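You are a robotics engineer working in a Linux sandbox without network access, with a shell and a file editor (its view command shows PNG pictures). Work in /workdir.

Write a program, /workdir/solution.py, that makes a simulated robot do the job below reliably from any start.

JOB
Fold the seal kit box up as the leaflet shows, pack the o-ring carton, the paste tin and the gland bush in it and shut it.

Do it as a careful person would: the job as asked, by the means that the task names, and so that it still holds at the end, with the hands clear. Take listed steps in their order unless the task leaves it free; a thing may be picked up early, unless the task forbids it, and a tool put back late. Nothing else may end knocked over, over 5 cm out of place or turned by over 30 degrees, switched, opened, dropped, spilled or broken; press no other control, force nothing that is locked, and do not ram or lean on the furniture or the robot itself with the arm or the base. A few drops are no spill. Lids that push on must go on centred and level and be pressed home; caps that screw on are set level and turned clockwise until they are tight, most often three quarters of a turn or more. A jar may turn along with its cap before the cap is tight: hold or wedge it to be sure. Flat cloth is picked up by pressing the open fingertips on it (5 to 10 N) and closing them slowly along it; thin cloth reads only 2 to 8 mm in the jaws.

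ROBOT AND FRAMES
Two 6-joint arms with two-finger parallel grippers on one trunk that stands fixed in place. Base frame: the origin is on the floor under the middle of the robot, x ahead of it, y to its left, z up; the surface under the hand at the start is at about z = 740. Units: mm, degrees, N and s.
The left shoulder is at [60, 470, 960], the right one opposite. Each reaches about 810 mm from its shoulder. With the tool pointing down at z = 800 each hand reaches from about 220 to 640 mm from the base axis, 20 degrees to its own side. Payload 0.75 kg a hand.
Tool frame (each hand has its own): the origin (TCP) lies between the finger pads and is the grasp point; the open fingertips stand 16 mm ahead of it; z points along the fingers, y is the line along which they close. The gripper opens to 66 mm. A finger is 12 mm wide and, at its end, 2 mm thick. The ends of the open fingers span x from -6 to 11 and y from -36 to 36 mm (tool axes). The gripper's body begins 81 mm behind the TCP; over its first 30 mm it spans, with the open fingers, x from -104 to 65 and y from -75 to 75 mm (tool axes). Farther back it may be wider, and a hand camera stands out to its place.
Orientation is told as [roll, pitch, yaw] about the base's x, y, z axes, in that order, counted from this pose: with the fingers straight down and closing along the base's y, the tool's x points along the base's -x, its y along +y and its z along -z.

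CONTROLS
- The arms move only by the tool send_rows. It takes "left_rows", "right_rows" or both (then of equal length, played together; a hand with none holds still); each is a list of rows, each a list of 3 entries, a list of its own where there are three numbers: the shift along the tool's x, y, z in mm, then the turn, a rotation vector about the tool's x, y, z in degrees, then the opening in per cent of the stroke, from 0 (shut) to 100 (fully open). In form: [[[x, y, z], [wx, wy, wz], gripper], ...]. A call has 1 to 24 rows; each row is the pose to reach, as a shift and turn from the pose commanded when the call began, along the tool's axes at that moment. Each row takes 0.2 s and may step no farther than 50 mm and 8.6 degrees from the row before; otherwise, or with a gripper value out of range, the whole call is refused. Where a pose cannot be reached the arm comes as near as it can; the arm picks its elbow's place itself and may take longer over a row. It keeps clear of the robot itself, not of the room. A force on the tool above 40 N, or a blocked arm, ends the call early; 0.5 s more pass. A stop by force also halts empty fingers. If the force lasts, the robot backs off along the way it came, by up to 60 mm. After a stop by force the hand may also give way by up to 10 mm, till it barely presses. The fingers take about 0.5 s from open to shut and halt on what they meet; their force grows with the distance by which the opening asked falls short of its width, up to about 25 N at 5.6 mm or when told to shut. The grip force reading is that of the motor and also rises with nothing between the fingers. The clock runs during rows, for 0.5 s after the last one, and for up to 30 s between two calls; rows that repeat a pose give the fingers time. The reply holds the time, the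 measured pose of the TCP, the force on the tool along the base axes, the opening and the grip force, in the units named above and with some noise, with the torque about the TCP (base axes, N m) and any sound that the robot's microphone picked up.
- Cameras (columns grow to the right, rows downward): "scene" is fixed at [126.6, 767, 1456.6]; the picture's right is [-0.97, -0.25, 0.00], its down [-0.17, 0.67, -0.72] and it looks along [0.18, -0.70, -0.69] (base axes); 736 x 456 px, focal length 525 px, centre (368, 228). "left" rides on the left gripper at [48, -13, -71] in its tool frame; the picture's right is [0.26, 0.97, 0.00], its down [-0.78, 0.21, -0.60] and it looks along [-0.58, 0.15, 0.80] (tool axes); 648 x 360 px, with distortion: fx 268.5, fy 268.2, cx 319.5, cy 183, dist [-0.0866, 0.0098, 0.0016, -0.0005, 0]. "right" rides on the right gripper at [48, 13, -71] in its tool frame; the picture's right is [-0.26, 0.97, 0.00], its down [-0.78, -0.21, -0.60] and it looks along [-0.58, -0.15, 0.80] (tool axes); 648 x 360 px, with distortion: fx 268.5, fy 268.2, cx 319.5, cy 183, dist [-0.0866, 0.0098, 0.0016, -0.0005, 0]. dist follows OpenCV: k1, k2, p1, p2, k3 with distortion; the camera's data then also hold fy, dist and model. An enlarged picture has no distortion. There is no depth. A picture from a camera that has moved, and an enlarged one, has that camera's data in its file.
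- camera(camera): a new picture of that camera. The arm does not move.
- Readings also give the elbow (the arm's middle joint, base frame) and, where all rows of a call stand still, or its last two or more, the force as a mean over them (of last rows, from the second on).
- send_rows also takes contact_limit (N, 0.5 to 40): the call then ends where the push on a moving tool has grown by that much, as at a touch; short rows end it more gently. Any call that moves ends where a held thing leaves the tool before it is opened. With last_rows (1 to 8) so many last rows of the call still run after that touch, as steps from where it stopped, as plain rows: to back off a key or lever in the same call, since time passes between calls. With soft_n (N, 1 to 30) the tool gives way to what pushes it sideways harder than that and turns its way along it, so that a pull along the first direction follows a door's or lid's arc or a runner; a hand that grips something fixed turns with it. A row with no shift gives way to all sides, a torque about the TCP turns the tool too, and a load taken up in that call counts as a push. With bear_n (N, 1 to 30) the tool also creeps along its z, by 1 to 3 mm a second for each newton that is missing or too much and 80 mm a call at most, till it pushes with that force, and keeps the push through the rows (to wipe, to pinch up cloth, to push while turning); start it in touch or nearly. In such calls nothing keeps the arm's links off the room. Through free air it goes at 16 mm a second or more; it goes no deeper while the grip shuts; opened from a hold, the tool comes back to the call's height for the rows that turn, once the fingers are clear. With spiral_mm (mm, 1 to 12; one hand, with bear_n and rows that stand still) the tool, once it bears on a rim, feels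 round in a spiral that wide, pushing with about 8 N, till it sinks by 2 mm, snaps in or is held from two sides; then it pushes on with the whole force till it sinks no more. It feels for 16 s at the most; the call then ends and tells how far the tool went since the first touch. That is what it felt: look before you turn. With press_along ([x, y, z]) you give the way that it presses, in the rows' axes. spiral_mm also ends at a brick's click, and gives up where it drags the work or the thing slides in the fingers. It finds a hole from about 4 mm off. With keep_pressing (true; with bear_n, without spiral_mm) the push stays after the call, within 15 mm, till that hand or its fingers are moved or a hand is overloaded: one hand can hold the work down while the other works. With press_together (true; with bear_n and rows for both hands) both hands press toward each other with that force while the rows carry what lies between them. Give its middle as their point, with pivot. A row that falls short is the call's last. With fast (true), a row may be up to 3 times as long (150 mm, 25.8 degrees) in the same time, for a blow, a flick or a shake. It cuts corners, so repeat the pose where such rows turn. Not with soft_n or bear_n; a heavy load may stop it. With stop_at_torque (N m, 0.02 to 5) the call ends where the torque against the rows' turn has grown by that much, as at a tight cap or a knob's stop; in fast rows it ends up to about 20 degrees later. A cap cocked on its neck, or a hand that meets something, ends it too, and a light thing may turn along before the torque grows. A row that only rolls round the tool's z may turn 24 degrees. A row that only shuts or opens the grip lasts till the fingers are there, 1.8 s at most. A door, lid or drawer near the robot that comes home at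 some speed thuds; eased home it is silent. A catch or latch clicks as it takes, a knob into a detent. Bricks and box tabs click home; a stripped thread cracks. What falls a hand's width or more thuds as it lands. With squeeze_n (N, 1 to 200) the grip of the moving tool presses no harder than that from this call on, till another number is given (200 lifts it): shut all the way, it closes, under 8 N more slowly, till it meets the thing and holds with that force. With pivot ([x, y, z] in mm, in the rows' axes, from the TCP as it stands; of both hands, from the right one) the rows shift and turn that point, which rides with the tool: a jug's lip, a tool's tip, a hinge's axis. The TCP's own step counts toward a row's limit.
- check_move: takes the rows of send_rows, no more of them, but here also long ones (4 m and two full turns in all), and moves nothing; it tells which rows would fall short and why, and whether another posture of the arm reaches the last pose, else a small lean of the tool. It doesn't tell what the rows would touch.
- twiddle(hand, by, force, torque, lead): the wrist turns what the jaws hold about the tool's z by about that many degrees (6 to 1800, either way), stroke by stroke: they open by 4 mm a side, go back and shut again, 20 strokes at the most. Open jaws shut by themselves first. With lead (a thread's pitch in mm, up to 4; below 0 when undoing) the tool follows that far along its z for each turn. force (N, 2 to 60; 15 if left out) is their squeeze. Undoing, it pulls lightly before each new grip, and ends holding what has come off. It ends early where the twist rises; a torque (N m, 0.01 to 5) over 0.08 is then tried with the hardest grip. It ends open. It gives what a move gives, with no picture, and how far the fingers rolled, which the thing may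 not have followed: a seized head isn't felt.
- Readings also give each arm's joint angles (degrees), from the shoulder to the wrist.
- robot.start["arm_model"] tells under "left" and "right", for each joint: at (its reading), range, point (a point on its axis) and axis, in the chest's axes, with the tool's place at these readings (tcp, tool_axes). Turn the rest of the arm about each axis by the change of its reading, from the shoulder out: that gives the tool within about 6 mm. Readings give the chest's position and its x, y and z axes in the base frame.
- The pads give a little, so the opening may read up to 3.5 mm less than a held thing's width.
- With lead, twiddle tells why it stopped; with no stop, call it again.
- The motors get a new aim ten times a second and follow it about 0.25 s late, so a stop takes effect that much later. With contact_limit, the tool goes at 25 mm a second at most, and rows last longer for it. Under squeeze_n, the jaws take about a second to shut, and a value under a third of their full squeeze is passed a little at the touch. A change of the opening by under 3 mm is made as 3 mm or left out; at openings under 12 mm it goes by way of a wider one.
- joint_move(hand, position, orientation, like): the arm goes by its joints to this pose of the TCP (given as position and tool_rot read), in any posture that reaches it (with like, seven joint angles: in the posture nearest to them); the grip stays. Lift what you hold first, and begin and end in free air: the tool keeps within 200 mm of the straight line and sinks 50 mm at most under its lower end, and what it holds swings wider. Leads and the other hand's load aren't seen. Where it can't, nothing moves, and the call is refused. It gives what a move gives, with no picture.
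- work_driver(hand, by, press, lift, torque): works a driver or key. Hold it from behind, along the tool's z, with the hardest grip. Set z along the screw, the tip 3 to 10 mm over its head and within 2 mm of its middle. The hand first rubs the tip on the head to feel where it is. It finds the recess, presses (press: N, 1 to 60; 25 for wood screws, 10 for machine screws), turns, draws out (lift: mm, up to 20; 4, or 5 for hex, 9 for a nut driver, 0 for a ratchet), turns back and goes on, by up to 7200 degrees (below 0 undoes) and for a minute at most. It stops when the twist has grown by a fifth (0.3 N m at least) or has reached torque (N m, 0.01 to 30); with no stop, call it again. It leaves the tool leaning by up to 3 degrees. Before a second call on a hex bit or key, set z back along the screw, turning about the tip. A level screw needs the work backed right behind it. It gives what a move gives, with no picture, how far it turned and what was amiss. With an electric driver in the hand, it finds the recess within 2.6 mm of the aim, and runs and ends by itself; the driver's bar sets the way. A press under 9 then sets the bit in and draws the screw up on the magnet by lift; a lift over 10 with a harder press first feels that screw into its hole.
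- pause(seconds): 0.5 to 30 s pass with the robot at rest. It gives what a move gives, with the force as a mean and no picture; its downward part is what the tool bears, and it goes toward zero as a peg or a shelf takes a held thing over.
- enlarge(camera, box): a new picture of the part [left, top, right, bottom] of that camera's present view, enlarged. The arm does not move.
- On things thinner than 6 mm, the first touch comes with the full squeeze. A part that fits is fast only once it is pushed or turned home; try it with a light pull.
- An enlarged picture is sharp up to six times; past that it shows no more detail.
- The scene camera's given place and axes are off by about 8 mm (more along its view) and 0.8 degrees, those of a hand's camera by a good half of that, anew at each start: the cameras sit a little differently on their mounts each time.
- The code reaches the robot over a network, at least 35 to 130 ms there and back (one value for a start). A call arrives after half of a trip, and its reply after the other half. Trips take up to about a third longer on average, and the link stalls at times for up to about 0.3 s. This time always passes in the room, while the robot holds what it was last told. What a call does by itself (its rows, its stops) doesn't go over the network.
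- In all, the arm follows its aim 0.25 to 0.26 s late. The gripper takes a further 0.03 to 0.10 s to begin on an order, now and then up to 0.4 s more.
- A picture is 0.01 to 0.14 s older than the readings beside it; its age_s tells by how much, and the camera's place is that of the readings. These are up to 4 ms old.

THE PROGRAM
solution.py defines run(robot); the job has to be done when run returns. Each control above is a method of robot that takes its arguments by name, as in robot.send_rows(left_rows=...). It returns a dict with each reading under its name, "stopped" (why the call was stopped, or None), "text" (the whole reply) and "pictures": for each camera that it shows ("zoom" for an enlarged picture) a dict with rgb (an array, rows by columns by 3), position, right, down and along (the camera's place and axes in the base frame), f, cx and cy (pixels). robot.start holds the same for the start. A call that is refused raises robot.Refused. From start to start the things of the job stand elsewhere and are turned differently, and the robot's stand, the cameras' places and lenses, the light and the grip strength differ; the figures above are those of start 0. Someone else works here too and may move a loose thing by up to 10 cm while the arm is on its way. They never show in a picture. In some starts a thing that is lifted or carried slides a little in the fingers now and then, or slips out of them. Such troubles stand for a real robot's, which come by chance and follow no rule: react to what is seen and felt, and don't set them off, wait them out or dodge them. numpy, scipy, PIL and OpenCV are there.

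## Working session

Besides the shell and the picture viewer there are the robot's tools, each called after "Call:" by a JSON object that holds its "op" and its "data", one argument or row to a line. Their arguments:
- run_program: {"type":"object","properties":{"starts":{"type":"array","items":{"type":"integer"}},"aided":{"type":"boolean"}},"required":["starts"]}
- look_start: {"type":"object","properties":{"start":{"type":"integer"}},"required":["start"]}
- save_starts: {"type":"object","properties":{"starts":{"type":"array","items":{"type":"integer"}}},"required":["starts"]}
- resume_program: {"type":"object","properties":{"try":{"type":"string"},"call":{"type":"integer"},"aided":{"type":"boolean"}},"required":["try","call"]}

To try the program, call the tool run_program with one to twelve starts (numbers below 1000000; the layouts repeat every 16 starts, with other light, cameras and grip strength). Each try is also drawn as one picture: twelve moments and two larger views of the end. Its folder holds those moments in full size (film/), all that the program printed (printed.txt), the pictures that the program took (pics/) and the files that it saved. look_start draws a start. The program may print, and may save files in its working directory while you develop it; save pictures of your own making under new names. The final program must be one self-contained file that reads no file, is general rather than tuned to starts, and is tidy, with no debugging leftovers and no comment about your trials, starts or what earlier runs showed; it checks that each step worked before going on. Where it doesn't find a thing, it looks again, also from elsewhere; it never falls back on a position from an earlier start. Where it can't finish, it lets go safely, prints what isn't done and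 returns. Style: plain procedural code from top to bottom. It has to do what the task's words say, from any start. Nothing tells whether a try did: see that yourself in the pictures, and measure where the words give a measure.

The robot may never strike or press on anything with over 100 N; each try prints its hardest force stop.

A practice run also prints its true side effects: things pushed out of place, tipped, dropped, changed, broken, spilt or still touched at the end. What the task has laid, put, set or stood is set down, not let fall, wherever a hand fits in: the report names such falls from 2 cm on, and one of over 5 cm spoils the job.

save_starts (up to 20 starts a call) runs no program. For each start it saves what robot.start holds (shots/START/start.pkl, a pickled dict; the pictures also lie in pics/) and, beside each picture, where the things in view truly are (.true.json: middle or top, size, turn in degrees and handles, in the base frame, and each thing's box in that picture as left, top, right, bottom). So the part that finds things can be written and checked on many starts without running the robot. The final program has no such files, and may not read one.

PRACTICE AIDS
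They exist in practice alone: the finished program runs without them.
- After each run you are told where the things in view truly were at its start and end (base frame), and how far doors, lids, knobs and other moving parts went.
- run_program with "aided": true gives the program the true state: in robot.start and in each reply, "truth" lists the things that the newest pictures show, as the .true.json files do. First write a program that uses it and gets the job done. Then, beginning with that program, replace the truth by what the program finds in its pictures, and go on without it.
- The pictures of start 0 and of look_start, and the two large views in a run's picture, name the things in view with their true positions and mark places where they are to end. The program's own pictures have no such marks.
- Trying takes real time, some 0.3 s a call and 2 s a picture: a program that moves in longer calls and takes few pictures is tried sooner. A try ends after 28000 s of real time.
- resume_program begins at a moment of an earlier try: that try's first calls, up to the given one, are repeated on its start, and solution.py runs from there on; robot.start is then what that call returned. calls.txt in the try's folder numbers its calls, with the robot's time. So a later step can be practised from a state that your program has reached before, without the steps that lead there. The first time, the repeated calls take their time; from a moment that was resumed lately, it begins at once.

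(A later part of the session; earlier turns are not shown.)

```bash
cd /workdir && cat dev/i_lid.py dev/k_job.py dev/z_dev.py dev/mk.py dev/x38.py dev/x41.py
```

```text
# ---------------------------------------------------------------- the back wall and the lid

def plan_rock(turns):
    """A hold on the double front wall with which the tray can be turned about the back wall's crease."""
    for cant in (0, 14, -14, 26, -26):
        for h in HANDS:
            for u in (0, -35, 35):
                for side in (1, -1):
                    T = across(np.array([u, -78, 26]), 0, (side, cant), 1, 0)
                    grasp = inv(S["box"]) @ T
                    things = [(s, 4) for s in item_shapes()]
                    ends = [rocked(S["box"], a) @ grasp @ pose([0, 0, -50]) for a in (0, turns[-1])]
                    way = np.concatenate([np.linspace(a, b, 6) for a, b in zip((0, *turns), turns)])
                    if postures(h, [rocked(S["box"], a) @ grasp for a in way], 10, things) and postures(h, ends, 34, things):
                        return h, grasp
    return None


def rock(tilts):
    """Take the tray by its double wall and turn it about the back wall's crease, which is kept down on the table.

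    With two tilts, it is held at the first till the crease sets, and then eased back to the second."""
    turns = np.array(tilts) - floor_tilt()
    h, grasp = with_room(lambda: plan_rock(turns))
    start = S["box"]
    crease = tf(start, [0, 81.6, 0])

    def rows(a, b, force):
        poses = [rocked(start, c) @ grasp for c in np.linspace(a, b, int(abs(b - a) / 4) + 2)]
        return [(ik(h, T), 0, np.r_[-UP * force, np.cross(crease - tf(T, TIP), -UP * force) / 1000]) for T in poses]

    park(OTHER[h])
    go(h, ik(h, start @ grasp @ pose([0, 0, -50])), 34 / 0.66)
    play({h: through(h, [start @ grasp @ pose([0, 0, -35])], step=8)})
    settle(h)
    play({h: through(h, [start @ grasp], step=7) + [(ik(h, start @ grasp), 0, NONE)] * 4}, squeeze_n=200)
    note("rock: width", S[h]["width"], tr())
    if 5 < S[h]["width"] < 14 and play({h: rows(0, turns[0], 3)}) and len(turns) > 1:
        take_readings(S["robot"].pause(seconds=20))
        note("held", S[h]["width"], tr())
        play({h: rows(*turns, 1)})
        S["angles"]["back"] = 40.0
    note("rocked", S[h]["width"], tr())
    let_go(h, 34, 50)
    flat, tipped = footing(), rocked(footing(), max(S["angles"]["back"], 20))
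    S["box"], other = (tipped, flat) if tilts[-1] else (flat, tipped)
    look("back", (other, S["angles"]))


def on_lid(back, lid, out=3.0):
    """In the box's frame: a point off the lid's outer face, near its front."""
    return tf(panel_poses(np.eye(4), {"back": back, "lid": lid})["lid"], [0, 257, -out])


def on_flap(lid, flap, out=3.0, radius=31):
    """In the box's frame: a point off the flap's outer face, with the back wall upright."""
    return tf(panel_poses(np.eye(4), {"back": 90, "lid": lid, "flap": flap})["flap"], [0, 286 + radius, -out])


def plan_shut():
    """The left hand's way of pushing the lid over, and the right hand's hold on the front wall and way of tucking the flap."""
    back, lid, flap = (S["angles"][k] for k in ("back", "lid", "flap"))
    stages = [(back, lid, 30), (back, lid, 14), (max(back, 60), lid, 6), (88, lid + 6, 4), (90, max(lid, 30)), (90, 56),
              (90, 66), (90, 73), (90, 80), (90, 90)]
    tucks = [on_flap(56, min(flap, 90), 30), on_flap(56, min(flap, 90), 12),
             on_flap(56, 113), on_flap(66, 116), on_flap(73, 116), on_flap(78, 112, 3, 23)]
    things = [(s, 3) for s in item_shapes()]
    for tilt, other in ((0, 0), (12, 0), (-12, 0), (0, 12), (0, -12), (12, 12), (-12, -12), (22, 12), (-22, -12)):
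        for side in (1, -1):
            poses = [S["box"] @ tip_at(on_lid(*stage), ry(-tilt) @ rx(-cant) @ lean(0, 0, 90 * side))
                     for stage, cant in zip(stages, (50, 50, 48, 42, 40, 38, 38, 38, 38, 25))]
            qs = postures("left", poses, 0, things)
            for turned in (1, -1) if qs else ():
                T = jaw(S["box"], [0, -81, 54 + SKIN], other, (turned, 40), 1, 0)
                pushes = [tip_at(tf(S["box"], p), T[:3, :3]) for p in tucks]
                hold = postures("right", [raised(T, 25), T], 0, things + swept("left", qs[4:6], 0))
                if hold and all(postures("right", [P], 0, things + swept("left", [q], 0)) for P, q in zip(pushes, [qs[5]] * 2 + qs[5:])):
                    return poses, hold, pushes
    return None


def shut_lid():
    """The left hand pushes the lid over while the right one holds the front wall, and then tucks the flap in behind it."""
    poses, hold, pushes = with_room(plan_shut)
    h, o = "left", "right"
    park(h)
    go(o, hold[0], 0)
    play({o: through(o, [raised(fk(o, hold[1]), 7)], step=6)})
    settle(o)
    play({o: [(hold[1], 0, -UP * f) for f in (0, 0, 4, 8, 12, 12)]})
    show(o, "hold")
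    go(h, ik(h, poses[0]), 0)
    settle(h)
    for i, T in enumerate(poses[1:6]):
        play({h: through(h, [T], step=8, push=-UP * np.interp(i, [2, 4], [0, 2]))})
        show(h, f"lid{i}", TIP)
    lift_off(o)
    play({o: through(o, pushes[:2], step=8)})
    show(o, "before", TIP)
    play({o: through(o, pushes[2:3], step=4)})
    show(o, "tucked", TIP)
    for T, P in zip(poses[6:9], pushes[3:]):
        A, B = aimed(h), aimed(o)
        play({h: [(ik(h, blend(A, T, s)), 0, -2 * UP) for s in np.linspace(0, 1, 6)[1:]],
              o: [(ik(o, blend(B, P, s)), 0, NONE) for s in np.linspace(0, 1, 6)[1:]]})
        show(h, "down", TIP); show(o, "down", TIP)
    lift_off(o)
    show(h, "free", TIP)
    home = here(h)[2, 3] - aimed(h)[2, 3] < 6 and press_home(h, poses[-1])
    lift_off(h)
    show(h, "off", TIP)
    look_at_lid(home)


def press_home(h, T):
    """Press the lid down and keep it there till its creases set; tell whether it went home."""
    push = S["box"][:3, :3] @ [0, -0.15, -1]
    for force in (2, 5, 9, 14, 19, 24):
        moving = play({h: through(h, [T], step=5, push=force * push) + [(ik(h, T), 0, force * push)] * 2})
        show(h, f"home{force}", TIP)
        if not moving or here(h)[2, 3] - T[2, 3] > 12:
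            return False
    take_readings(S["robot"].pause(seconds=20))
    show(h, "held", TIP)
    return here(h)[2, 3] - T[2, 3] < 4


def look_at_lid(home):
    """See whether the lid is down or has sprung open."""
    before = S["angles"]
    guesses = [dict(before, back=88.5, lid=92.0, flap=87.0), dict(before, back=80.0, lid=70.0), before, dict(before, back=52.0, lid=45.0)]
    S["angles"] = guesses.pop(0 if home else -1)
    look("lid", *[(S["box"], angles) for angles in guesses])


def is_shut():
    """Whether the lid lies level on the tray, with nothing of what is packed to be seen."""
    angles, middle = S["angles"], S["box"][:2, 3]
    if angles["back"] < 80 or angles["back"] + angles["lid"] < 173 or min(angles[k] for k in family("lid")) < 60:
        return False
    views = survey("right", middle, 300) + survey("left", middle, 300)
    scores = [seek(name, views, np.r_[middle - 90, middle + 90])[1] for name in list(ITEMS)[:2] if views]
    note("shut?", scores, tr())
    return max(scores, default=0) < 0.2


# ---------------------------------------------------------------- the job

def fold_sides():
    flat = [key for key in ("far", "near") if S["angles"][key] < 80]
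    if len(flat) == 2 and not plan_stroke("far") and plan_stroke("near"):
        flat.reverse()
    for i, key in enumerate(flat):
        S["wish"] = {"near": (395, 200, 3), "far": (370, 210, 5)}[key] if i else None
        fold(key, overfold, 149, 85)
        mark(key)


def fold_ears():
    S["wish"] = (370, 210, 5)
    for key in ("far back ear", "near back ear", *FRONT_EARS):
        fold(key, fold_ear, 148, 80)


def fold_front():
    presses = 0
    for _ in range(10):
        angles = S["angles"]
        if is_rolled(angles):
            if S["clicks"] >= 2 or presses == 2:
                return
            press_ridge()
            presses += 1
        elif angles["top"] + angles["inner"] > 65 and angles["front"] > 20:
            mark("sprung")
            S["wish"] = (345, 60, 20)
            roll_again()
        elif angles["front"] < 35:
            start_crease("inner")
            mark("started")
            raise_front()
        else:
            mark("raised")
            S.update(wish=(345, 60, 20), clicks=0)
            roll_front()
    raise Failed("the double wall's tabs do not click home")


def fold_back():
    S["wish"] = (390, 70, 3)
    for _ in range(4):
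        if floor_tilt() > 25:
            return
        rock((96, 56))
    raise Failed("the back wall's crease does not set")


def fold_lid_flaps():
    for key, peak, least in (("far wing", 146, 81), ("near wing", 147, 81), ("flap", 130, 70)):
        fold(key, overfold, peak, least)
        mark(key)


def pack_all():
    for _ in range(3):
        if floor_tilt() > 5:
            rock((0,))
    if floor_tilt() > 5:
        raise Failed("the tray does not lie flat")
    for name in ITEMS:
        pack(name)
        mark(name)


def shut_box():
    for _ in range(4):
        shut_lid()
        if is_shut():
            return
        if S["angles"]["back"] + S["angles"]["lid"] > 173:
            look_at_lid(False)
    raise Failed("the lid does not stay shut")


STEPS = (("finding the box", find_blank), ("finding the things", find_things), ("folding the sides up", fold_sides),
         ("folding the ears in", fold_ears), ("rolling the front wall", fold_front), ("folding the back wall up", fold_back),
         ("folding the wings and the flap in", fold_lid_flaps), ("packing", pack_all), ("shutting the lid", shut_box))


def withdraw():
    """Let go of whatever the hands hold or press on, and take them away."""
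    for h in HANDS:
        try:
            if here(h)[2, 3] < TABLE + 170:
                let_go(h, min(66, S[h]["width"] + 20))
            park(h)
        except (Failed, S["robot"].Refused) as trouble:
            print(trouble)


def do_step(step):
    """Do a step, starting it anew from a fresh look if it goes wrong; tell what went wrong last, if it was not done."""
    for attempt in range(3):
        try:
            if attempt and step is not find_blank:
                look("floor")
            return step()
        except (Failed, S["robot"].Refused) as trouble:
            reason = str(trouble)
            note("TROUBLE", reason)
            S.update(wish=None, spare=0)
            withdraw()
    return reason


def run(robot):
    begin(robot)
    for i, (_, step) in enumerate(STEPS):
        reason = do_step(step)
        if reason:
            print(f"Stopped because {reason}. Not done: {', '.join(name for name, _ in STEPS[i:])}.")
            return
    withdraw()
    print("The box is folded, packed and shut.")
import pickle, copy, base64, faulthandler, sys, os
np.set_printoptions(precision=1, suppress=True, linewidth=170)
_print = print
def note(*a):
    with open("notes.txt", "a") as f: _print(*a, file=f)
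print = note
class Dev:
    """Wraps the robot: numbers the calls, keeps the replies, and saves checkpoints."""
    def __init__(s, robot, n0=0, limit=900):
        faulthandler.dump_traceback_later(limit, exit=True, file=sys.__stderr__)
        s.r, s.n, s.start, s.Refused, s.last, s.marks, s.truth = robot, n0, robot.start, robot.Refused, robot.start, {}, {}
        s.note(robot.start); s.log = []
    def note(s, r):
        s.fresh = {t["name"].replace("seal kit box ", ""): t for t in r.get("truth", [])}; s.truth.update(s.fresh)
    def __getattr__(s, k):
        f = getattr(s.r, k)
        def g(**kw):
            r = f(**kw); s.n += 1; s.last = r; s.note(r)
            if k == "send_rows":
                for h in HANDS:
                    if h + "_rows" in kw: s.log.append(dict(n=s.n, h=h, told=S[h]["told"].copy(), rows=kw[h + "_rows"], T=read_pose(h, r), j=r[h + "_joint angles"], F=r[h + "_contact_force"], M=r[h + "_torque"], stopped=r["stopped"], aim=S[h]["aim"], drag=S[h]["drag"]))
            for line in r["text"].split("\n"):
                if any(w in line for w in ("sound", "click", "thud", "hear")): print("  SOUND", s.n, line)
            return r
        return g
def mark(name):
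    d = S["robot"]; d.marks[name] = (d.n, copy.deepcopy({k: v for k, v in S.items() if k != "robot"}))
    pickle.dump(d.marks, open("marks.pkl", "wb")); pickle.dump(d.log, open("log.pkl", "wb")); print("MARK", name, "call", d.n, "t", d.last.get("t"))
def restore(robot, limit=900):
    n, st = pickle.loads(base64.b64decode(STATE)); S.update(st); S["robot"] = Dev(robot, n, limit)
    for h in HANDS: S[h].setdefault("trim", NONE); S[h].setdefault("unsure", False)
SHORT = {"left side": "near", "right side": "far", "left front ear": "nearF", "right front ear": "farF", "left back ear": "nearB", "right back ear": "farB", "front wall": "front", "wall top": "top", "inner wall": "inner", "back wall": "back", "lid": "lid", "lid flap": "flap", "left lid wing": "nearW", "right lid wing": "farW"}
def tr():
    f = S["robot"].fresh; b = f.get("seal kit box")
    return " ".join(f"{SHORT[k]}={t['now']:.1f}" for k, t in sorted(f.items()) if k in SHORT and abs(t["now"]) > 0.5) + (f" box {b['centre']} {b['yaw']} t{b['tilt']}" if b else "")
def true_box():
    b = S["robot"].truth["seal kit box"]; return pose([b["centre"][0], b["centre"][1], TABLE], rz(b["yaw"]))
def show(h, tag="", tip=(4.5, 0, 16)):
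    B = inv(S["box"]); a, m = tf(B @ aimed(h), tip), tf(B @ here(h), tip)
    print(f"#{S['robot'].n}", tag, h[0], "at", m, "err", m - a, "F", B[:3, :3] @ S[h]["force"], "w", S[h]["width"], "|", tr())
def snap(size=300): pass
def snap2(size=300):
    sc = S["robot"].start["pictures"].get("scene") or S["scene"]
    d = tf(S["box"], [0, 30, 40]) - sc["position"]; z = d @ sc["along"]
    x, y = sc["f"] * (d @ sc["right"]) / z + sc["cx"], sc["f"] * (d @ sc["down"]) / z + sc["cy"]
    w = size * sc["f"] / z; hh = w * 0.62
    x, y = np.clip(x, w, 736 - w), np.clip(y, hh, 456 - hh)
    S["robot"].enlarge(camera="scene", box=[int(x - w), int(y - hh), int(x + w), int(y + hh)]); print("  snap", S["robot"].n, tr())
LONG = {"left side": "near", "right side": "far", "left front ear": "near front ear", "right front ear": "far front ear", "left back ear": "near back ear", "right back ear": "far back ear", "front wall": "front", "wall top": "top", "inner wall": "inner", "back wall": "back", "lid": "lid", "lid flap": "flap", "left lid wing": "near wing", "right lid wing": "far wing"}
def true_state(t, angles):
    """Box pose and angles from a truth dict, in the calibrated frame."""
    angles = dict(angles, **{n: t[k]["now"] for k, n in LONG.items() if k in t})
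    P = panel_poses(np.eye(4), angles); a, b = [], []
    for k, n in LONG.items():
        if k in t and "ear" not in n and "wing" not in n: a.append(tf(P[n], [*PANELS[n][1], 1.5])); b.append(t[k]["pivot"])
    if "seal kit box" in t: a.append([0, 0, 1.5]); b.append(t["seal kit box"]["centre"])
    if len(a) < 2: return None, angles
    a, b = np.array(a), np.array(b)
    tilt = t["seal kit box"]["tilt"] if "seal kit box" in t else floor_tilt()
    R = np.eye(4) if tilt < 4 else rocked(np.eye(4), tilt)
    a = tf(R, a)[:, :2]; b = b[:, :2]; A, B = a - a.mean(0), b - b.mean(0)
    yaw = np.degrees(np.arctan2((A[:, 0] * B[:, 1] - A[:, 1] * B[:, 0]).sum(), (A * B).sum()))
    return S.get("M", np.eye(4)) @ pose([*(b.mean(0) - rz(yaw)[:2, :2] @ a.mean(0)), 740], rz(yaw)) @ R, angles
def tie():
    b = S["robot"].truth["seal kit box"]; S["M"] = S["box"] @ inv(pose([*b["centre"][:2], 740], rz(b["yaw"])))
def where(): return f"box {S['box'][:3, 3]} {yaw_of(S['box']):.1f} tilt {floor_tilt():.1f}"
def note_truth(key):
    t = S.pop("seen", {}); S["looks"] = S.get("looks", 0) + 1
    line = f"look {S['looks']} {key} call {S['robot'].n} t {S['robot'].last.get('t')} clear {S['clearness']:.2f} {where()} " + " ".join(f"{SHORT[k]}={S['angles'][n]:.0f}" for k, n in LONG.items() if abs(S["angles"][n]) > 1.5)
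    box, angles = true_state(t, S["angles"]) if t else (None, None)
    if box is not None:
        d = inv(rocked(box, -np.degrees(np.arctan2(-box[2, 1], box[2, 2])))) @ footing()
        line += f" || OFF {d[0, 3]:.1f} {d[1, 3]:.1f} {yaw_of(d):.1f} " + " ".join(f"{SHORT[k]}:{S['angles'][n]:.0f}/{angles[n]:.0f}" for k, n in LONG.items() if abs(S["angles"][n] - angles[n]) > 3)
    pickle.dump(dict(box=box, angles=angles, truth=t, key=key, est=(S["box"], S["angles"]), n=S["robot"].n), open(f"look_{S['looks']:03d}.pkl", "wb"))
    note(line); S["robot"].marks[f"look{S['looks']}"] = (S["robot"].n, copy.deepcopy({k: v for k, v in S.items() if k != "robot"}))
_look = look
def look(key, *others):
    S["seen"] = {}; S["tag"] = (S.get("looks", 0) + 1, key); S["guesses"] = copy.deepcopy([(S["box"], S["angles"]), *others])
    try: _look(key, *others)
    finally: S["tag"] = None

_take_picture = take_picture
def take_picture(h, *a):
    v = _take_picture(h, *a); d = S["robot"]; S.setdefault("seen", {}).update(d.fresh)
    rec = {k: x for k, x in v.items() if k not in ("rgb", "free")}
    rec.update(png=cv2.imencode(".png", v["rgb"])[1], width=S[h]["width"], n=d.n, truth=d.fresh, tag=S.get("tag"), state={k: copy.deepcopy(S[k]) for k in ("box", "angles", "items", "left", "right", "M", "guesses") if k in S})
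    pickle.dump(rec, open(f"view_{d.n:04d}.pkl", "wb"))
    return v
def steps(first, last=99):
    import traceback
    try:
        for _, step in STEPS[first:last]:
            reason = do_step(step)
            if reason: note("END", reason); _print("NOT DONE", step.__name__, reason); mark("end"); return
            if step is find_blank and S["robot"].truth: tie()
            mark(step.__name__)
        withdraw(); _print("DONE")
    except Exception: note("END", traceback.format_exc()[-900:]); _print("CRASH"); mark("end")
"""mk.py exp.py [run_dir mark]: builds solution.py from the parts, with an optional saved state; mk.py final: without dev lines."""
import sys, glob, pickle, base64, re
src = "".join(open(f).read() for f in sorted(glob.glob("/workdir/dev/[a-y]_*.py")))
if sys.argv[1] == "final":
    src = "".join(l for l in src.splitlines(True) if not re.match(r"\s*(note|note_truth|show|mark)\(", l))
else:
    src += open("/workdir/dev/z_dev.py").read()
    if len(sys.argv) > 2:
        m = pickle.load(open(glob.glob(f"/workdir/runs/{sys.argv[2]}*/marks.pkl")[0], "rb"))[sys.argv[3]]
        src += f"STATE = {base64.b64encode(pickle.dumps(m))!r}\n"; print("resume call", m[0])
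    src += open(sys.argv[1]).read()
compile(src, "solution.py", "exec")
open("/workdir/solution.py", "w").write(src)
def run(robot):
    begin(Dev(robot, 0, 3000)); steps(0)
def run(robot):
    restore(robot, 3000); S["clicks"] = 0; steps(4)
```

```bash
cd /workdir && cat dev/d_see.py
```

```text
# ---------------------------------------------------------------- pictures

def take_picture(h, points=None):
    """A picture from a hand's camera; with points, the part of it that shows them, enlarged."""
    if points is None:
        return as_view(h, S["robot"].camera(camera=h)["pictures"][h])
    lens = S[h]["lens"]
    pixels = project(lens, camera_pose({"hand": h, "q": S[h]["q"]}), points)
    size = np.array(lens["size"])
    half = size * np.clip(((np.ptp(pixels, axis=0) + 16) / size).max(), 0.3, 0.7) / 2
    middle = np.clip((pixels.min(0) + pixels.max(0)) / 2, half, size - half)
    return as_view(h, S["robot"].enlarge(camera=h, box=[int(v) for v in (*(middle - half), *(middle + half))])["pictures"]["zoom"])


def given_pose(picture):
    U, _, Vt = np.linalg.svd(np.column_stack([picture["right"], picture["down"], picture["along"]]))
    return pose(picture["position"], U @ Vt)


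def as_view(h, picture):
    """A picture with the posture in which it was taken, and with the part of it that the fingers leave free."""
    view = dict(picture, hand=h, q=ik(h, S[h]["base"] @ given_pose(picture) @ inv(S[h]["seat"])))
    hidden = np.zeros(view["rgb"].shape[:2], np.uint8)
    for finger in fingers(S[h]["width"]):
        outline = project(view, delta(S[h]["mount"]) @ S[h]["seat"], finger[2]).clip(-9999, 9999)
        cv2.fillConvexPoly(hidden, cv2.convexHull(outline.astype(np.int32)), 1)
    view["free"] = hidden == 0
    return view


def camera_pose(view):
    arm = S[view["hand"]]
    return fk(view["hand"], view["q"] + arm["offset"]) @ delta(arm["mount"]) @ arm["seat"]


def project(view, camera, points):
    """Pixels at which a camera with the view's lens sees points."""
    P = tf(inv(camera), points)
    x, y = (P[..., i] / np.maximum(P[..., 2], 1.0) for i in (0, 1))
    k1, k2, p1, p2 = view.get("dist", np.zeros(4))[:4]
    r2 = np.minimum(x * x + y * y, 4)
    g = 1 + k1 * r2 + k2 * r2 * r2
    return np.stack([view["f"] * (x * g + 2 * p1 * x * y + p2 * (r2 + 2 * x * x)) + view["cx"] - 0.5,
                     view.get("fy", view["f"]) * (y * g + 2 * p2 * x * y + p1 * (r2 + 2 * y * y)) + view["cy"] - 0.5], -1)


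def sample(image, pixels):
    """An image's values at pixels; zero outside it."""
    flat = pixels.reshape(-1, pixels.shape[-2], 2).astype(np.float32)
    return cv2.remap(image.astype(np.float32), flat, None, cv2.INTER_LINEAR).reshape(pixels.shape[:-1] + image.shape[2:])


def balanced(view):
    """The picture's colours with the bench made a neutral grey of 1."""
    rgb = cv2.GaussianBlur(view["rgb"].astype(np.float32), (0, 0), 0.7) + 4
    pixels = rgb[view["free"]][::7]
    grey = pixels[pixels[:, 2] > 0.72 * pixels[:, 0]]
    return rgb / np.median(grey if len(grey) > 200 else pixels, 0)


def brownness(view):
    """Near 1 on card, near 0 on the bench."""
    rgb = balanced(view)
    warm = (rgb[..., 0] - rgb[..., 2]) / (rgb[..., 0] + 0.1)
    return np.clip(warm / 0.35, 0, 1)


def viewing_pose(h, point, distance, R):
    """Tool pose at which the free part of the hand's picture shows a point."""
    seat = S[h]["seat"]
    return pose(point - R @ tf(seat, distance * unit([0, -0.28, 1])), R)


def view_from(h, point, distance, ways):
    """Take a hand to the first free one of some poses from which its camera sees a point."""
    for swing, tilt, roll in ways:
        qs = postures(h, [viewing_pose(h, point, distance, lean(homeward(h, point) + swing, tilt, roll))], 66, surroundings(h))
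        if qs:
            go(h, qs[0], 100)
            return True
    return False


# ---------------------------------------------------------------- the flat blank, and the arms' errors

def rim_points(step):
    """Points along the panels' outlines: the panel, the point, the outward normal, and how far off the next panel lies."""
    found = []
    outlines = {k: np.array(p[3], np.float32) for k, p in PANELS.items()}
    slots = [("floor", np.array([(u, -78.5), (u, -74), (u + 36.8, -74), (u + 36.8, -78.5)])) for u in (-66, 29.2)]
    for i, (key, outline) in enumerate([*outlines.items(), *slots]):
        for a, b in zip(outline, np.roll(outline, -1, 0)):
            n = int(np.linalg.norm(b - a) / step)
            out = unit([b[1] - a[1], a[0] - b[0]])
            for p in a + (b - a) * (np.arange(n)[:, None] + 0.5) / max(n, 1):
                off = [d for d in (0.6, 2, 4, 6) if any(cv2.pointPolygonTest(o, (p + d * out).tolist(), False) > 0 for o in outlines.values())]
                found.append((key, [*p, CARD], [*out, 0], min(off, default=99) if i < len(PANELS) else 99))
    return [np.array(column) for column in zip(*found)]


RIM = rim_points(4.0)
AHEAD = pose([0, 0, 200])
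REACHES = (30, 20, 12, 8, 5, 3, 3)      # pixels within which an edge is sought, round by round


def match_box(view, box, angles, within, turn):
    """The box's rough pose near a given one: where its outline best covers the brown in a picture laid flat on the bench."""
    cell, half, camera = 6.0, 62 + within // 6, camera_pose(view)
    ticks, middle, eye = cell * np.arange(-half, half + 1), np.r_[box[:2, 3], TABLE], camera[:3, 3]
    ground = middle + np.dstack([*np.meshgrid(ticks, ticks), np.zeros((len(ticks),) * 2)])
    brown = sample((brownness(view) - 0.45) * view["free"], project(view, camera, ground))
    best = []
    for yaw in range(-turn, turn + 1, 3):
        poses, shape = panel_poses(pose(box[:3, 3], rz(yaw) @ box[:3, :3]), angles), np.zeros((125, 125), np.float32)
        for key, panel in PANELS.items():
            rays = tf(poses[key], np.insert(panel[3], 2, 0, 1)) - eye
            corners = eye + rays * (TABLE - eye[2]) / np.minimum(rays[:, 2:], -20) - middle
            cv2.fillPoly(shape, [np.round((corners[:, :2] / cell + 62) * 8).astype(np.int32)], 1, shift=3)
        _, score, _, at = cv2.minMaxLoc(cv2.matchTemplate(brown, 2 * shape - cv2.dilate(shape, np.ones((9, 9))), cv2.TM_CCORR))
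        best.append((score, pose([*ticks[np.array(at) + 62], 0]) @ poses[None]))
    return max(best, key=lambda b: b[0])[1]


def past_platform(view, points):
    """Which points the camera sees clear of the robot's platform."""
    eye = camera_pose(view)[:3, 3]
    share = np.clip((840 - points[:, 2]) / (eye[2] - points[:, 2]), 0, 1)
    return points[:, 0] + share * (eye[0] - points[:, 0]) > 185


def fit_blank(view, blank, reaches=REACHES):
    """From the flat blank's outline: the share of it that fits, the pose of a point ahead of the camera, and that pose's weight."""
    start, x = inv(blank) @ camera_pose(view) @ AHEAD, np.zeros(6)
    usable = (RIM[3] > 6) & past_platform(view, tf(blank, RIM[1])) & (tf(blank, RIM[1])[:, 0] > (240 if reaches[0] > 10 else 200))
    points, normals = RIM[1][usable], RIM[2][usable]
    points = points - np.outer(((tf(start, -AHEAD[:3, 3]) - points) * normals).sum(1) > 0, UP) * CARD / 2
    warm = np.maximum(balanced(view) @ [1, 0, -1], 0)

    def pixels(x, points):
        return project(view, start @ delta(x) @ inv(AHEAD), points)

    for reach in reaches:
        p = pixels(x, points)
        n = (pixels(x, points + np.cross(UP, normals)) - p) @ [[0, 1], [-1, 0]]
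        n /= np.linalg.norm(n, axis=1)[:, None] + 1e-9
        shifts = np.arange(-reach - 1, reach + 1.1, 0.5)
        lines = p[:, None] + n[:, None] * shifts[:, None]
        profile, free = sample(warm, lines), sample(view["free"], lines) > 0.99
        drop = (profile[:, :-4] - profile[:, 4:]) * free[:, :-4] * free[:, 4:] / (profile.max(1)[:, None] + 0.12)
        shift, strength = best_shift(drop, shifts[2:-2] - 0.15, reach)
        seen = free[:, len(shifts) // 2]
        good = seen & (strength > 0.12)
        targets = (p + n * shift[:, None])[good]
        x, weight, miss = refine(lambda y: ((pixels(y, points[good]) - targets) * n[good]).sum(1) * 3 / reach, x, np.repeat([20.0, 6.0], 3), 0.6)
    return (np.abs(miss) < 1).sum() / max(seen.sum(), 60), start @ delta(x), weight


def best_shift(strengths, shifts, reach):
    """For each line across an edge: where it is strongest, near ones preferred, and how strong."""
    j = (strengths * np.exp(-0.5 * (shifts / reach) ** 2)).argmax(1).clip(1, len(shifts) - 2)
    a, b, c = (strengths[np.arange(len(j)), j + k] for k in (-1, 0, 1))
    return shifts[j] + (shifts[1] - shifts[0]) * np.clip(0.5 * (a - c) / np.minimum(a - 2 * b + c, -1e-6), -1, 1), b


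def refine(misses, x, spread, scatter, rounds=3):
    """Least squares that pays little heed to misses beyond the scatter; x is taken to lie within its spread of zero."""
    for _ in range(rounds):
        miss = misses(x)
        J = np.column_stack([(misses(x + e) - miss) / 0.01 for e in 0.01 * np.eye(len(x))])
        w = 1 / (1 + (miss / scatter) ** 2)
        weight = J.T @ (J * w[:, None]) + np.diag(spread ** -2.0)
        x = x - np.linalg.solve(weight, J.T @ (miss * w) + x / spread ** 2)
    return x, weight, misses(x)


def set_errors(h, errors):
    """Take an arm's joint readings, its camera's mount and its own mount to be off by so much."""
    arm, shoulder = S[h], pose([60, -470 * SIDE[h], 960])
    base = shoulder @ delta(np.r_[errors[12:], 0]) @ inv(shoulder)
    arm.update(aim=arm["aim"] + errors[:6] - arm["offset"], told=base @ inv(arm["base"]) @ arm["told"],
               offset=errors[:6], mount=errors[6:12], base=base)


def solve_errors(fits):
    """Find the arms' errors and the blank's pose that explain the pictures best; tell how many pictures of each hand agree."""
    blank = S["box"]
    roots = [np.linalg.cholesky(np.linalg.inv(np.linalg.inv(w) + np.diag(np.repeat([0.3, 0.06], 3) ** 2))).T for _, _, w in fits]

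    def misses(x):
        set_errors("left", x[:17])
        set_errors("right", x[17:34])
        S["box"] = blank @ pose([*x[34:36], 0], rz(x[36]))
        errors = [inv(S["box"] @ seen) @ camera_pose(view) @ AHEAD for view, seen, _ in fits]
        return np.concatenate([root @ np.r_[E[:3, 3], vr(E[:3, :3])] for root, E in zip(roots, errors)])

    x, spread = np.zeros(37), np.r_[np.tile(np.repeat([3.0, 6.0, 0.5, 2.0, 0.25], [6, 3, 3, 3, 2]), 2), 100, 100, 30]
    for scatter in (100, 10, 2):
        x, _, miss = refine(misses, x, spread, scatter, 2)
    worst = np.abs(miss).reshape(-1, 6).max(1)
    note("errors", x.round(2), worst.round(1))
    return min(sum(w < 6 and view["hand"] == h for (view, _, _), w in zip(fits, worst)) for h in HANDS)


def varied_postures(h, count):
    """Postures, as unlike each other as can be, from which a hand's camera sees the blank."""
    rng, things, found = np.random.default_rng(1), surroundings(h), []
    for _ in range(900):
        point = tf(S["box"], rng.uniform([20, -120, 0], [100, 150 if h == "left" else -30, 0]))
        R = lean(homeward(h, point) + rng.uniform(-120, 120), rng.uniform(0, 45), rng.uniform(-150, 150))
        T = viewing_pose(h, point, rng.uniform(230, 320), R)
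        if len(found) < 80 and unit(tf(T, S[h]["seat"][:3, 3]) - point)[2] > 0.68:
            found += [q for q in postures(h, [T], 66, things) or [] if joint_room(h, q) > 8 and abs(q[3]) < 100]
    chosen = found[:1]
    for _ in range(min(count, len(found)) - 1):
        chosen.append(max(found, key=lambda q: min(np.linalg.norm((q - c) * [2, 2, 2, 1, 1.5, 0.7]) for c in chosen)))
    return sorted(chosen, key=lambda q: q[5])


def calibrate(views):
    for first in (0, 2, 4):
        fits = []
        for view in [as_view(view["hand"], view) for view in views]:
            guesses = [S["box"], match_box(view, S["box"], S["angles"], 48, 9)] if first == 0 else [S["box"]]
            share, seen, weight = max((fit_blank(view, guess, REACHES[first:]) for guess in guesses), key=lambda fit: fit[0])
            fits += [(view, seen, weight)] if share > 0.6 else []
        agreed = solve_errors(fits) if fits else 0
    return agreed >= 6


def find_blank():
    """Find the flat blank, and learn from many views of it where the hands and their cameras truly are."""
    for spot in ((380, 130), (330, 250), (420, 20), (300, 100)):
        park("right")
        view_from("left", np.r_[spot, TABLE], 380, [(0, -10, 0), (0, 0, 0), (0, 10, 0)])
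        views = [take_picture("left")]
        share, seen, _ = fit_blank(views[0], match_box(views[0], S["box"], S["angles"], 210, 60))
        if share < 0.6:
            continue
        T = camera_pose(views[0]) @ AHEAD @ inv(seen)
        S["box"] = pose([*T[:2, 3], TABLE], rz(yaw_of(T)))
        for h in HANDS:
            park(OTHER[h])
            for q in varied_postures(h, 9):
                go(h, q, 100)
                views.append(take_picture(h))
        if calibrate(views):
            return
    raise Failed("the flat box was not found")


# ---------------------------------------------------------------- the things on the bench

def ramp(value, low, high):
    return np.clip((value - low) / (high - low), 0, 1)


def shade(name, view):
    """How much each pixel has the colour of a thing."""
    rgb = balanced(view)
    green, blue = rgb[..., 1] / rgb[..., 0], rgb[..., 2] / rgb[..., 0]
    if name == "o-ring carton":
        return ramp(blue, 1.1, 1.45)
    if name == "paste tin":
        return ramp(green - blue, 0.22, 0.42) * ramp(green, 0.72, 0.82)
    if name == "gland bush":
        ground = cv2.medianBlur((200 * green).clip(0, 255).astype(np.uint8), 61) / 200
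        return ramp(green - (ground - 0.02).clip(0.76, 0.86), 0, -0.12) * ramp(green - blue, 0.06, 0.16)
    if name == "oil tank":
        return np.maximum(ramp(green, 0.65, 0.5), shade("paste tin", view) / 2)
    return ramp(rgb[..., 2], 1.1, 1.55)


def upright_rim(size, wall, square=False):
    """Points round the top of a can or a carton, the outward normals there, and how far its wall goes down."""
    if square:
        normals = np.repeat([[1, 0, 0], [0, 1, 0], [-1, 0, 0], [0, -1, 0]], 6, 0)
        flat = normals + np.cross(UP, normals) * np.tile(np.linspace(-0.85, 0.85, 6), 4)[:, None]
    else:
        flat = normals = np.array([rz(a)[:, 0] for a in range(0, 360, 15)])
    return flat * size / 2 + UP * size[2], normals, wall


def leaflet_rim():
    foot = [([0, y, 0], -UP) for y in np.linspace(-200, 200, 14)]
    sides = [([0, s * 214, z], [0, s, 0]) for s in (1, -1) for z in np.linspace(15, 170, 6)]
    return *(np.array(column) @ ry(30).T for column in zip(*foot, *sides)), 0


# For each thing: its rim, the yaws to try, the first step of the search and the area in which it stands.
LOOKS = {"o-ring carton": (upright_rim(ITEMS["o-ring carton"], 20, True), range(0, 180, 20), 6, (190, -380, 740, 120)),
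         "paste tin": (upright_rim(ITEMS["paste tin"], 7), (0,), 5, (190, -380, 740, 120)),
         "gland bush": (upright_rim(ITEMS["gland bush"], 20), (0,), 4, (190, -380, 740, 120)),
         "oil tank": (upright_rim((56, 56, 89), 89), (0,), 6, (380, -480, 660, -130)),
         "leaflet": (leaflet_rim(), range(-30, 31, 4), 14, (440, -120, 760, 380))}


def seek(name, views, area=None, foot=TABLE, barred=()):
    """Where in an area a thing's outline best parts its colour from the rest, and how clearly, from 0 to 1."""
    (points, normals, wall), yaws, step, usual = LOOKS[name]
    area = usual if area is None else area
    images = [np.dstack([shade(name, view), view["free"]]) for view in views]
    xs, ys = np.arange(area[0], area[2], step), np.arange(area[1], area[3], step)
    turn = yaws[1] - yaws[0] if len(yaws) > 1 else 0
    for margin in (0.75 * step, 0.5 * step, 0.35 * step):
        places, best = np.stack(np.meshgrid(xs, ys, [foot]), -1).reshape(-1, 1, 3), []
        allowed = np.ones(len(places), bool)
        for frames, halves, _ in barred:
            local = places[:, 0] @ frames[:, :3, :3].transpose(0, 2, 1) + frames[:, None, :3, 3]
            allowed &= ((np.abs(local) - halves[:, None])[..., :2].max(2) > 12).all(0)
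        for yaw in yaws:
            P, N, total, weight = places + points @ rz(yaw).T, normals @ rz(yaw).T, 0, 0
            for view, image in zip(views, images):
                camera = camera_pose(view)
                rim = P - wall * UP * (((camera[:3, 3] - P) * N).sum(2, keepdims=True) > 0)
                inside, outside = (sample(image, project(view, camera, rim + s * margin * N)) for s in (-1, 1))
                seen = inside[..., 1] * outside[..., 1]
                total, weight = total + (seen * (inside - outside)[..., 0]).sum(1), weight + seen.sum(1)
            scores = allowed * total / (weight + 8)
            best.append((scores.max(), yaw, places[scores.argmax(), 0]))
        score, yaw, place = max(best, key=lambda b: b[0])
        step, turn = step / 2.5, turn / 2.5
        xs, ys = (place[i] + step * np.arange(-4, 5) for i in (0, 1))
        yaws = np.unique(yaw + turn * np.arange(-3, 4))
    return pose(place, rz(yaw)), score


def survey(h, spot, distance=360):
    park(OTHER[h])
    ways = [(swing, tilt, 0) for tilt in (0, 10, 20, 30, 40) for swing in (0, 30, -30)]
    return [take_picture(h)] if view_from(h, np.r_[spot, TABLE], distance, ways) else []


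def fixture_shapes(leaflet, tank):
    """The leaflet's stand, and the board with the jack's parts, each with a margin."""
    sheet = join(block([0, -214, 0], [10, 214, 307], leaflet @ pose(NONE, ry(30)), 45), block([0, -214, 0], [200, 214, 3], leaflet, 100))
    jack = join(block([-220, -350, -29], [44, 47, 8], tank, 60), block([-30, -118, 0], [30, 28, 89], tank), block([-92, -2, 0], [-68, 22, 126], tank))
    return [(sheet, 10), (jack, 8)]


def find_things():
    """Find the leaflet and the jack's parts, which are not to be touched, and the three things to pack."""
    views = []
    for more in ((("right", (590, -190)), ("right", (440, -180)), ("right", (290, -150)), ("left", (540, -40)), ("left", (600, 250))),
                 (("left", (330, -90)), ("left", (640, 60)), ("right", (480, -330)), ("right", (350, -40)))):
        views += [view for h, spot in more for view in survey(h, spot)]
        leaflet, a = seek("leaflet", views)
        tank, b = seek("oil tank", views, foot=TABLE + 29)
        shapes = fixture_shapes(leaflet, tank)
        found = {name: seek(name, views, barred=box_shape() + ([shapes[1][0]] if b > 0.3 else [])) for name in ITEMS}
        note("things", leaflet[:2, 3], yaw_of(leaflet), a, tank[:2, 3], b, [(T[:2, 3], round(yaw_of(T)), round(c, 2)) for T, c in found.values()])
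        if min(a, b, *(score for _, score in found.values())) > 0.3:
            break
    S["fixtures"] = [shape if score > 0.3 else unseen for shape, score, unseen in zip(shapes, (a, b), UNSEEN_FIXTURES)]
    S["left end"] = box_shape()[0][2][:, 1].max()
    S["items"] = {name: T for name, (T, score) in found.items() if score > 0.3}
```

```bash
cd /workdir && cat dev/d_track.py; ls runs | tail -20; cat tmp/n.sh
```

```text
# ---------------------------------------------------------------- following the box as it is folded

KEYS = list(PANELS)
CHANCE = 0.42       # the strength that an edge has to pass to speak for a guess


def make_edges():
    """Points on the panels' outlines: the panel's number, the point, the outward normal, and the number of the crease or -1."""
    found = []
    for key, point, normal, off in zip(*rim_points(5.0)):
        on = [k for k in KEYS[1:] if off < 3 and key in (k, PANELS[k][0]) and abs(np.cross(np.r_[PANELS[k][2], 0], point - np.r_[PANELS[k][1], 0])[2]) < 1.5]
        found.append((KEYS.index(key), point * [1, 1, 0.5], normal, KEYS.index(on[0]) if on else -1))
    return [np.array(column) for column in zip(*found)]


def make_faces():
    """For each panel, a map in steps of 1 mm of where it is."""
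    faces = np.zeros((len(KEYS), 540, 290), np.uint8)
    for face, key in zip(faces, KEYS):
        cv2.fillPoly(face, [np.round(np.array(PANELS[key][3]) + [145, 200]).astype(np.int32)], 1)
    return np.array([cv2.erode(face, np.ones((3, 3))) for face in faces])


EDGES, FACES = make_edges(), make_faces()


def family(key):
    """A panel with all that hang on it."""
    return [key] + [k for child in KEYS if PANELS[child][0] == key for k in family(child)]


def stacked(box, angles):
    poses = panel_poses(box, angles)
    return np.array([poses[k] for k in KEYS])


def placed(poses, panels, points):
    return np.einsum("nij,nj->ni", poses[panels, :3, :3], points) + poses[panels, :3, 3]


def edges_in_sight(view, box, angles, keys=KEYS):
    """The edge points of some panels that a camera sees: their panels' numbers, and their places and outward normals on them."""
    poses, folds = stacked(box, angles), np.array([angles[k] for k in KEYS] + [0.0])
    use = np.isin(EDGES[0], [KEYS.index(k) for k in keys if k not in FRONT_EARS or not is_rolled(angles)]) & ((EDGES[3] < 0) | (folds[EDGES[3]] > 30))
    panels, points, normals, creases = (column[use] for column in EDGES)
    frames = np.linalg.inv(poses)
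    eyes = frames[:, :3, :3] @ view["pose"][:3, 3] + frames[:, :3, 3]
    sight = eyes[panels] - points
    face = np.sign(sight[:, 2:])
    points = points + face * UP * np.where((creases >= 0) | ((sight * normals).sum(1) < 0), 1.5, -1.2)[:, None]
    points = points + normals * np.where(face > 0, -1.5, 1.0) * np.tan(np.radians(folds[creases].clip(0, 100) / 2))[:, None]
    world = placed(poses, panels, points)
    local = world @ frames[:, :3, :3].transpose(0, 2, 1) + frames[:, None, :3, 3]
    rays = eyes[:, None] - local
    share = (CARD / 2 - local[..., 2]) / (rays[..., 2] + 1e-6)
    x, y = ((local[..., i] + share * rays[..., i] + shift).clip(0, size).round().astype(int) for i, shift, size in ((0, 145, 289), (1, 200, 539)))
    hidden = (FACES[np.arange(len(KEYS))[:, None], y, x] > 0) & (share > 0.002) & (share < 1)
    seen = ~hidden.any(0) & past_platform(view, world)
    return panels[seen], points[seen], normals[seen]


def with_slopes(view):
    """The view with its camera's pose, and with how fast brightness and brownness change across its picture."""
    rgb, brown = balanced(view), brownness(view)
    slopes = [cv2.Sobel(image, cv2.CV_32F, *way) / 8 for image in (np.log(rgb[..., 0] + 0.05), brown) for way in ((1, 0), (0, 1))]
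    free = cv2.erode(view["free"].astype(np.float32), np.ones((7, 7)))
    return dict(view, pose=camera_pose(view), slopes=np.dstack(slopes), where=np.dstack([free, cv2.dilate(brown, np.ones((7, 7)))]))


def edge_lines(view, poses, edges):
    """Where edge points lie in a picture, and the directions across their edges."""
    panels, points, normals = edges
    p, ahead = (project(view, view["pose"], placed(poses, panels, P)) for P in (points, points + np.cross(UP, normals)))
    n = (ahead - p) @ [[0, 1], [-1, 0]]
    return p, n / (np.linalg.norm(n, axis=1)[:, None] + 1e-9)


def edge_strength(view, p, n, shifts):
    """How much the picture has of an edge of card at each shift along each line, from 0 to 1, and whether it shows the place."""
    pixels = p[:, None] + n[:, None] * shifts[:, None]
    slopes, where = sample(view["slopes"], pixels), sample(view["where"], pixels)
    across = np.abs((slopes.reshape(*pixels.shape[:2], 2, 2) * n[:, None, None]).sum(3)).sum(2)
    strength = cv2.GaussianBlur(across, (9, 1), 2.0, borderType=cv2.BORDER_REPLICATE) * where[..., 0] * where[..., 1]
    return strength / (strength + 0.04), where[..., 0] > 0.99


def support(views, box, angles, keys=KEYS, slack=2.0):
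    """How many edge points of some panels the pictures bear out, and how many they show."""
    borne = shown = 0
    for view in views:
        edges = edges_in_sight(view, box, angles, keys)
        if len(edges[0]):
            strength, free = edge_strength(view, *edge_lines(view, stacked(box, angles), edges), np.arange(-slack, slack + 0.1, 0.5))
            free = free.all(1)
            borne, shown = borne + strength[free].max(1).sum(), shown + free.sum()
    return borne, shown


def merit(views, box, angles, keys=KEYS):
    borne, shown = support(views, box, angles, keys)
    return borne - CHANCE * shown


def clearness(views, keys=KEYS):
    """The share of some panels' edges that the pictures bear out."""
    borne, shown = support(views, S["box"], S["angles"], keys)
    return borne / shown if shown > 8 else 1.0


def seek_angle(views, key, doubt):
    """Set a panel to the angle that the pictures bear out best; each degree of change has to be worth the doubt."""
    tipped, now = key == "back" and floor_tilt() > 5, S["angles"][key]
    states = [(rocked(footing(), a) if tipped else S["box"], {**S["angles"], key: a})
              for a in (now, *np.arange(-35 if "ear" in key else 0, 125, 2.5))]
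    S["box"], S["angles"] = max(states, key=lambda state: merit(views, *state, KEYS if tipped else family(key)) -
                                doubt * min(abs(state[1][key] - now), 30))


def seek_place(views, reach, turn):
    """Shift the box to where the pictures bear its edges out best."""
    ticks, best = np.arange(-reach, reach + 1, 2.0), []
    shifts = np.stack(np.meshgrid(ticks, ticks, [0]), -1).reshape(-1, 3)
    for yaw in np.arange(-turn, turn + 0.1, 1.0):
        box, total = pose(S["box"][:3, 3], rz(yaw) @ S["box"][:3, :3]), 0
        for view in views:
            edges, poses = edges_in_sight(view, box, S["angles"]), stacked(box, S["angles"])
            p, n = edge_lines(view, poses, edges)
            rates = np.stack([((edge_lines(view, pose(e) @ poses, edges)[0] - p) * n).sum(1) for e in np.eye(3)[:2]], 1)
            steps = np.arange(-3 * reach, 3 * reach + 0.1, 0.5)
            strength, free = edge_strength(view, p, n, steps)
            index = (2 * (rates @ shifts[:, :2].T + 3 * reach)).round().astype(int).clip(0, len(steps) - 1)
            total = total + np.take_along_axis((cv2.dilate(strength, np.ones((1, 5))) - CHANCE) * free, index, 1).sum(0)
        best.append((total.max(), pose(shifts[total.argmax()]) @ box))
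    S["box"] = max(best, key=lambda b: b[0])[1]


def fit_box(views, spreads):
    """Refine the box's pose and angles, and the cameras' poses with them, on the edges found near where they should be."""
    start, tilt, before = footing(), floor_tilt(), dict(S["angles"])
    spread = np.r_[10, 10, 4, spreads, np.tile(np.repeat([0.6, 0.15], 3), len(views))]
    x = np.zeros(len(spread))

    def state(x):
        angles = {"floor": 0.0, **{k: before[k] + d for k, d in zip(KEYS[1:], x[3:])}}
        box = rocked(start @ pose([*x[:2], 0], rz(x[2])), (tilt > 5) * (tilt + angles["back"] - before["back"]))
        return box, angles, [dict(view, pose=view["pose"] @ delta(y)) for view, y in zip(views, x[len(KEYS) + 2:].reshape(-1, 6))]

    for reach in (6, 5, 4, 3):
        box, angles, posed = state(x)
        found = []
        for view in posed:
            edges = edges_in_sight(view, box, angles)
            p, n = edge_lines(view, stacked(box, angles), edges)
            shifts = np.arange(-reach - 1, reach + 1.1, 0.5)
            strength, free = edge_strength(view, p, n, shifts)
            shift, best = best_shift(strength, shifts, 1.5 * reach)
            good = free.all(1) & (best > 0.35)
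            found.append((edges[0][good], edges[1][good], (p + n * shift[:, None])[good], n[good]))

        def misses(x):
            box, angles, posed = state(x)
            poses = stacked(box, angles)
            return np.concatenate([((project(view, view["pose"], placed(poses, panels, points)) - targets) * n).sum(1) * 1.5 / reach
                                   for view, (panels, points, targets, n) in zip(posed, found)])
        x = refine(misses, x, spread, 0.6, 1)[0]
    S["box"], S["angles"], views[:] = state(x)


def track(views, key, box, angles):
    """From a guess, find the box's state in pictures: how well it explains them, how clear they are, and the state."""
    S["box"], S["angles"], views = box, dict(angles), list(views)
    free = [k for k in KEYS[1:] if k not in LOCKED or not is_rolled(angles)]
    seek_place(views, 12, 4)
    for k in free:
        if k != "top" and (k == key or clearness(views, [k]) < 0.55):
            seek_angle(views, k, 0.15 * (k != key))
    fit_box(views, [15 if k == key and k in free else 3 if k in free else 0.1 for k in KEYS[1:]])
    angles = {k: 0.0 if a < 6 and angles[k] == 0 and k != key else max(a, -35 if "ear" in k else 0) for k, a in S["angles"].items()}
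    return merit(views, S["box"], angles), clearness(views), S["box"], angles


# For each view of the box: the hand, and the swings, tilts and rolls from which it may look.
BOX_VIEWS = (("left", [(0, -10, 0), (0, 21, 180), (0, 0, 0), (0, 10, 0)]),
             ("left", [(swing, tilt, 0) for tilt in (20, 12, 30) for swing in (0, -20, 20)]),
             ("right", [(0, 15, 0), (0, 25, 0), (20, 30, 0), (0, 40, 0), (-20, 40, 0)]))


def view_box(h, ways, key, whole=False):
    """A list with a picture of the floor and a panel, enlarged unless the whole view is asked for; empty if none can be taken."""
    poses = panel_poses(S["box"], S["angles"])
    keys = {"floor", key, *(STRIP if key in STRIP else ("lid", "flap") if key in family("back") else ())}
    points = np.vstack([tf(poses[k], SLABS[k][2]) for k in keys])
    park(OTHER[h])
    if not view_from(h, np.r_[(points.min(0) + points.max(0))[:2] / 2, TABLE + 20], 330, ways):
        return []
    around = np.vstack([points + d for d in ([25, 25, 50], [-25, -25, 0], [25, -25, 0], [-25, 25, 50])])
    return [with_slopes(take_picture(h, None if whole else around))]


def look(key, *others):
    """See where the box is and how its panels stand, one above all; others are poses and angles that it may have instead."""
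    guesses, more = [(S["box"], S["angles"]), *others], []
    for attempt in range(3):
        start, views = (S["box"], S["angles"]), []
        for h, ways in BOX_VIEWS:
            views += view_box(h, ways, key) if len(views) < 2 + attempt else []
        fits = [track(views, key, *guess) for guess in guesses + more] if views else [(0, 0, *start)]
        slid = pose(max(fits, key=lambda fit: fit[0])[2][:3, 3] * [1, 1, 0] - start[0][:3, 3] * [1, 1, 0])
        if others and key != "back" and np.linalg.norm(slid[:2, 3]) > 6:
            fits += [track(views, key, slid @ box, angles) for box, angles in guesses]
        _, clear, box, angles = max(fits, key=lambda fit: fit[0])
        note("fits", key, len(views), [(round(float(f[0])), round(float(f[1]), 2)) for f in fits])
        S["box"], S["angles"] = start
        if clear > np.clip(S["clearness"] - 0.07, 0.63, 0.68) - 0.02 * attempt:
            shift_box(box)
            S.update(angles=angles, clearness=clear)
            note_truth(key)
            return
        for view in view_box(*BOX_VIEWS[0], "floor", True):
            more = [(match_box(view, match_box(view, box, angles, 130, 45), angles, 40, 9), angles) for box, angles in guesses]
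            shift_box(more[0][0])
    raise Failed("the box was lost from sight")
069_start114
069_start116
069_start118
069_start119
069_start120
069_start121
070_start121
071_start100
071_start103
071_start118
071_start120
071_start123
071_start125
071_start126
071_start127
071_start137
071_start98
072_start120
073_start120
074_start120
#!/bin/bash
# n.sh RUN PATTERN [width]: filtered notes
grep -E "$2" /workdir/runs/$1/notes.txt | sed -E 's/(nearB|farB|nearF|farF)=[-0-9.]+ //g; s/ t None//; s/ tilt -?0.0//; s/  +/ /g' | cut -c1-${3:-180}
```

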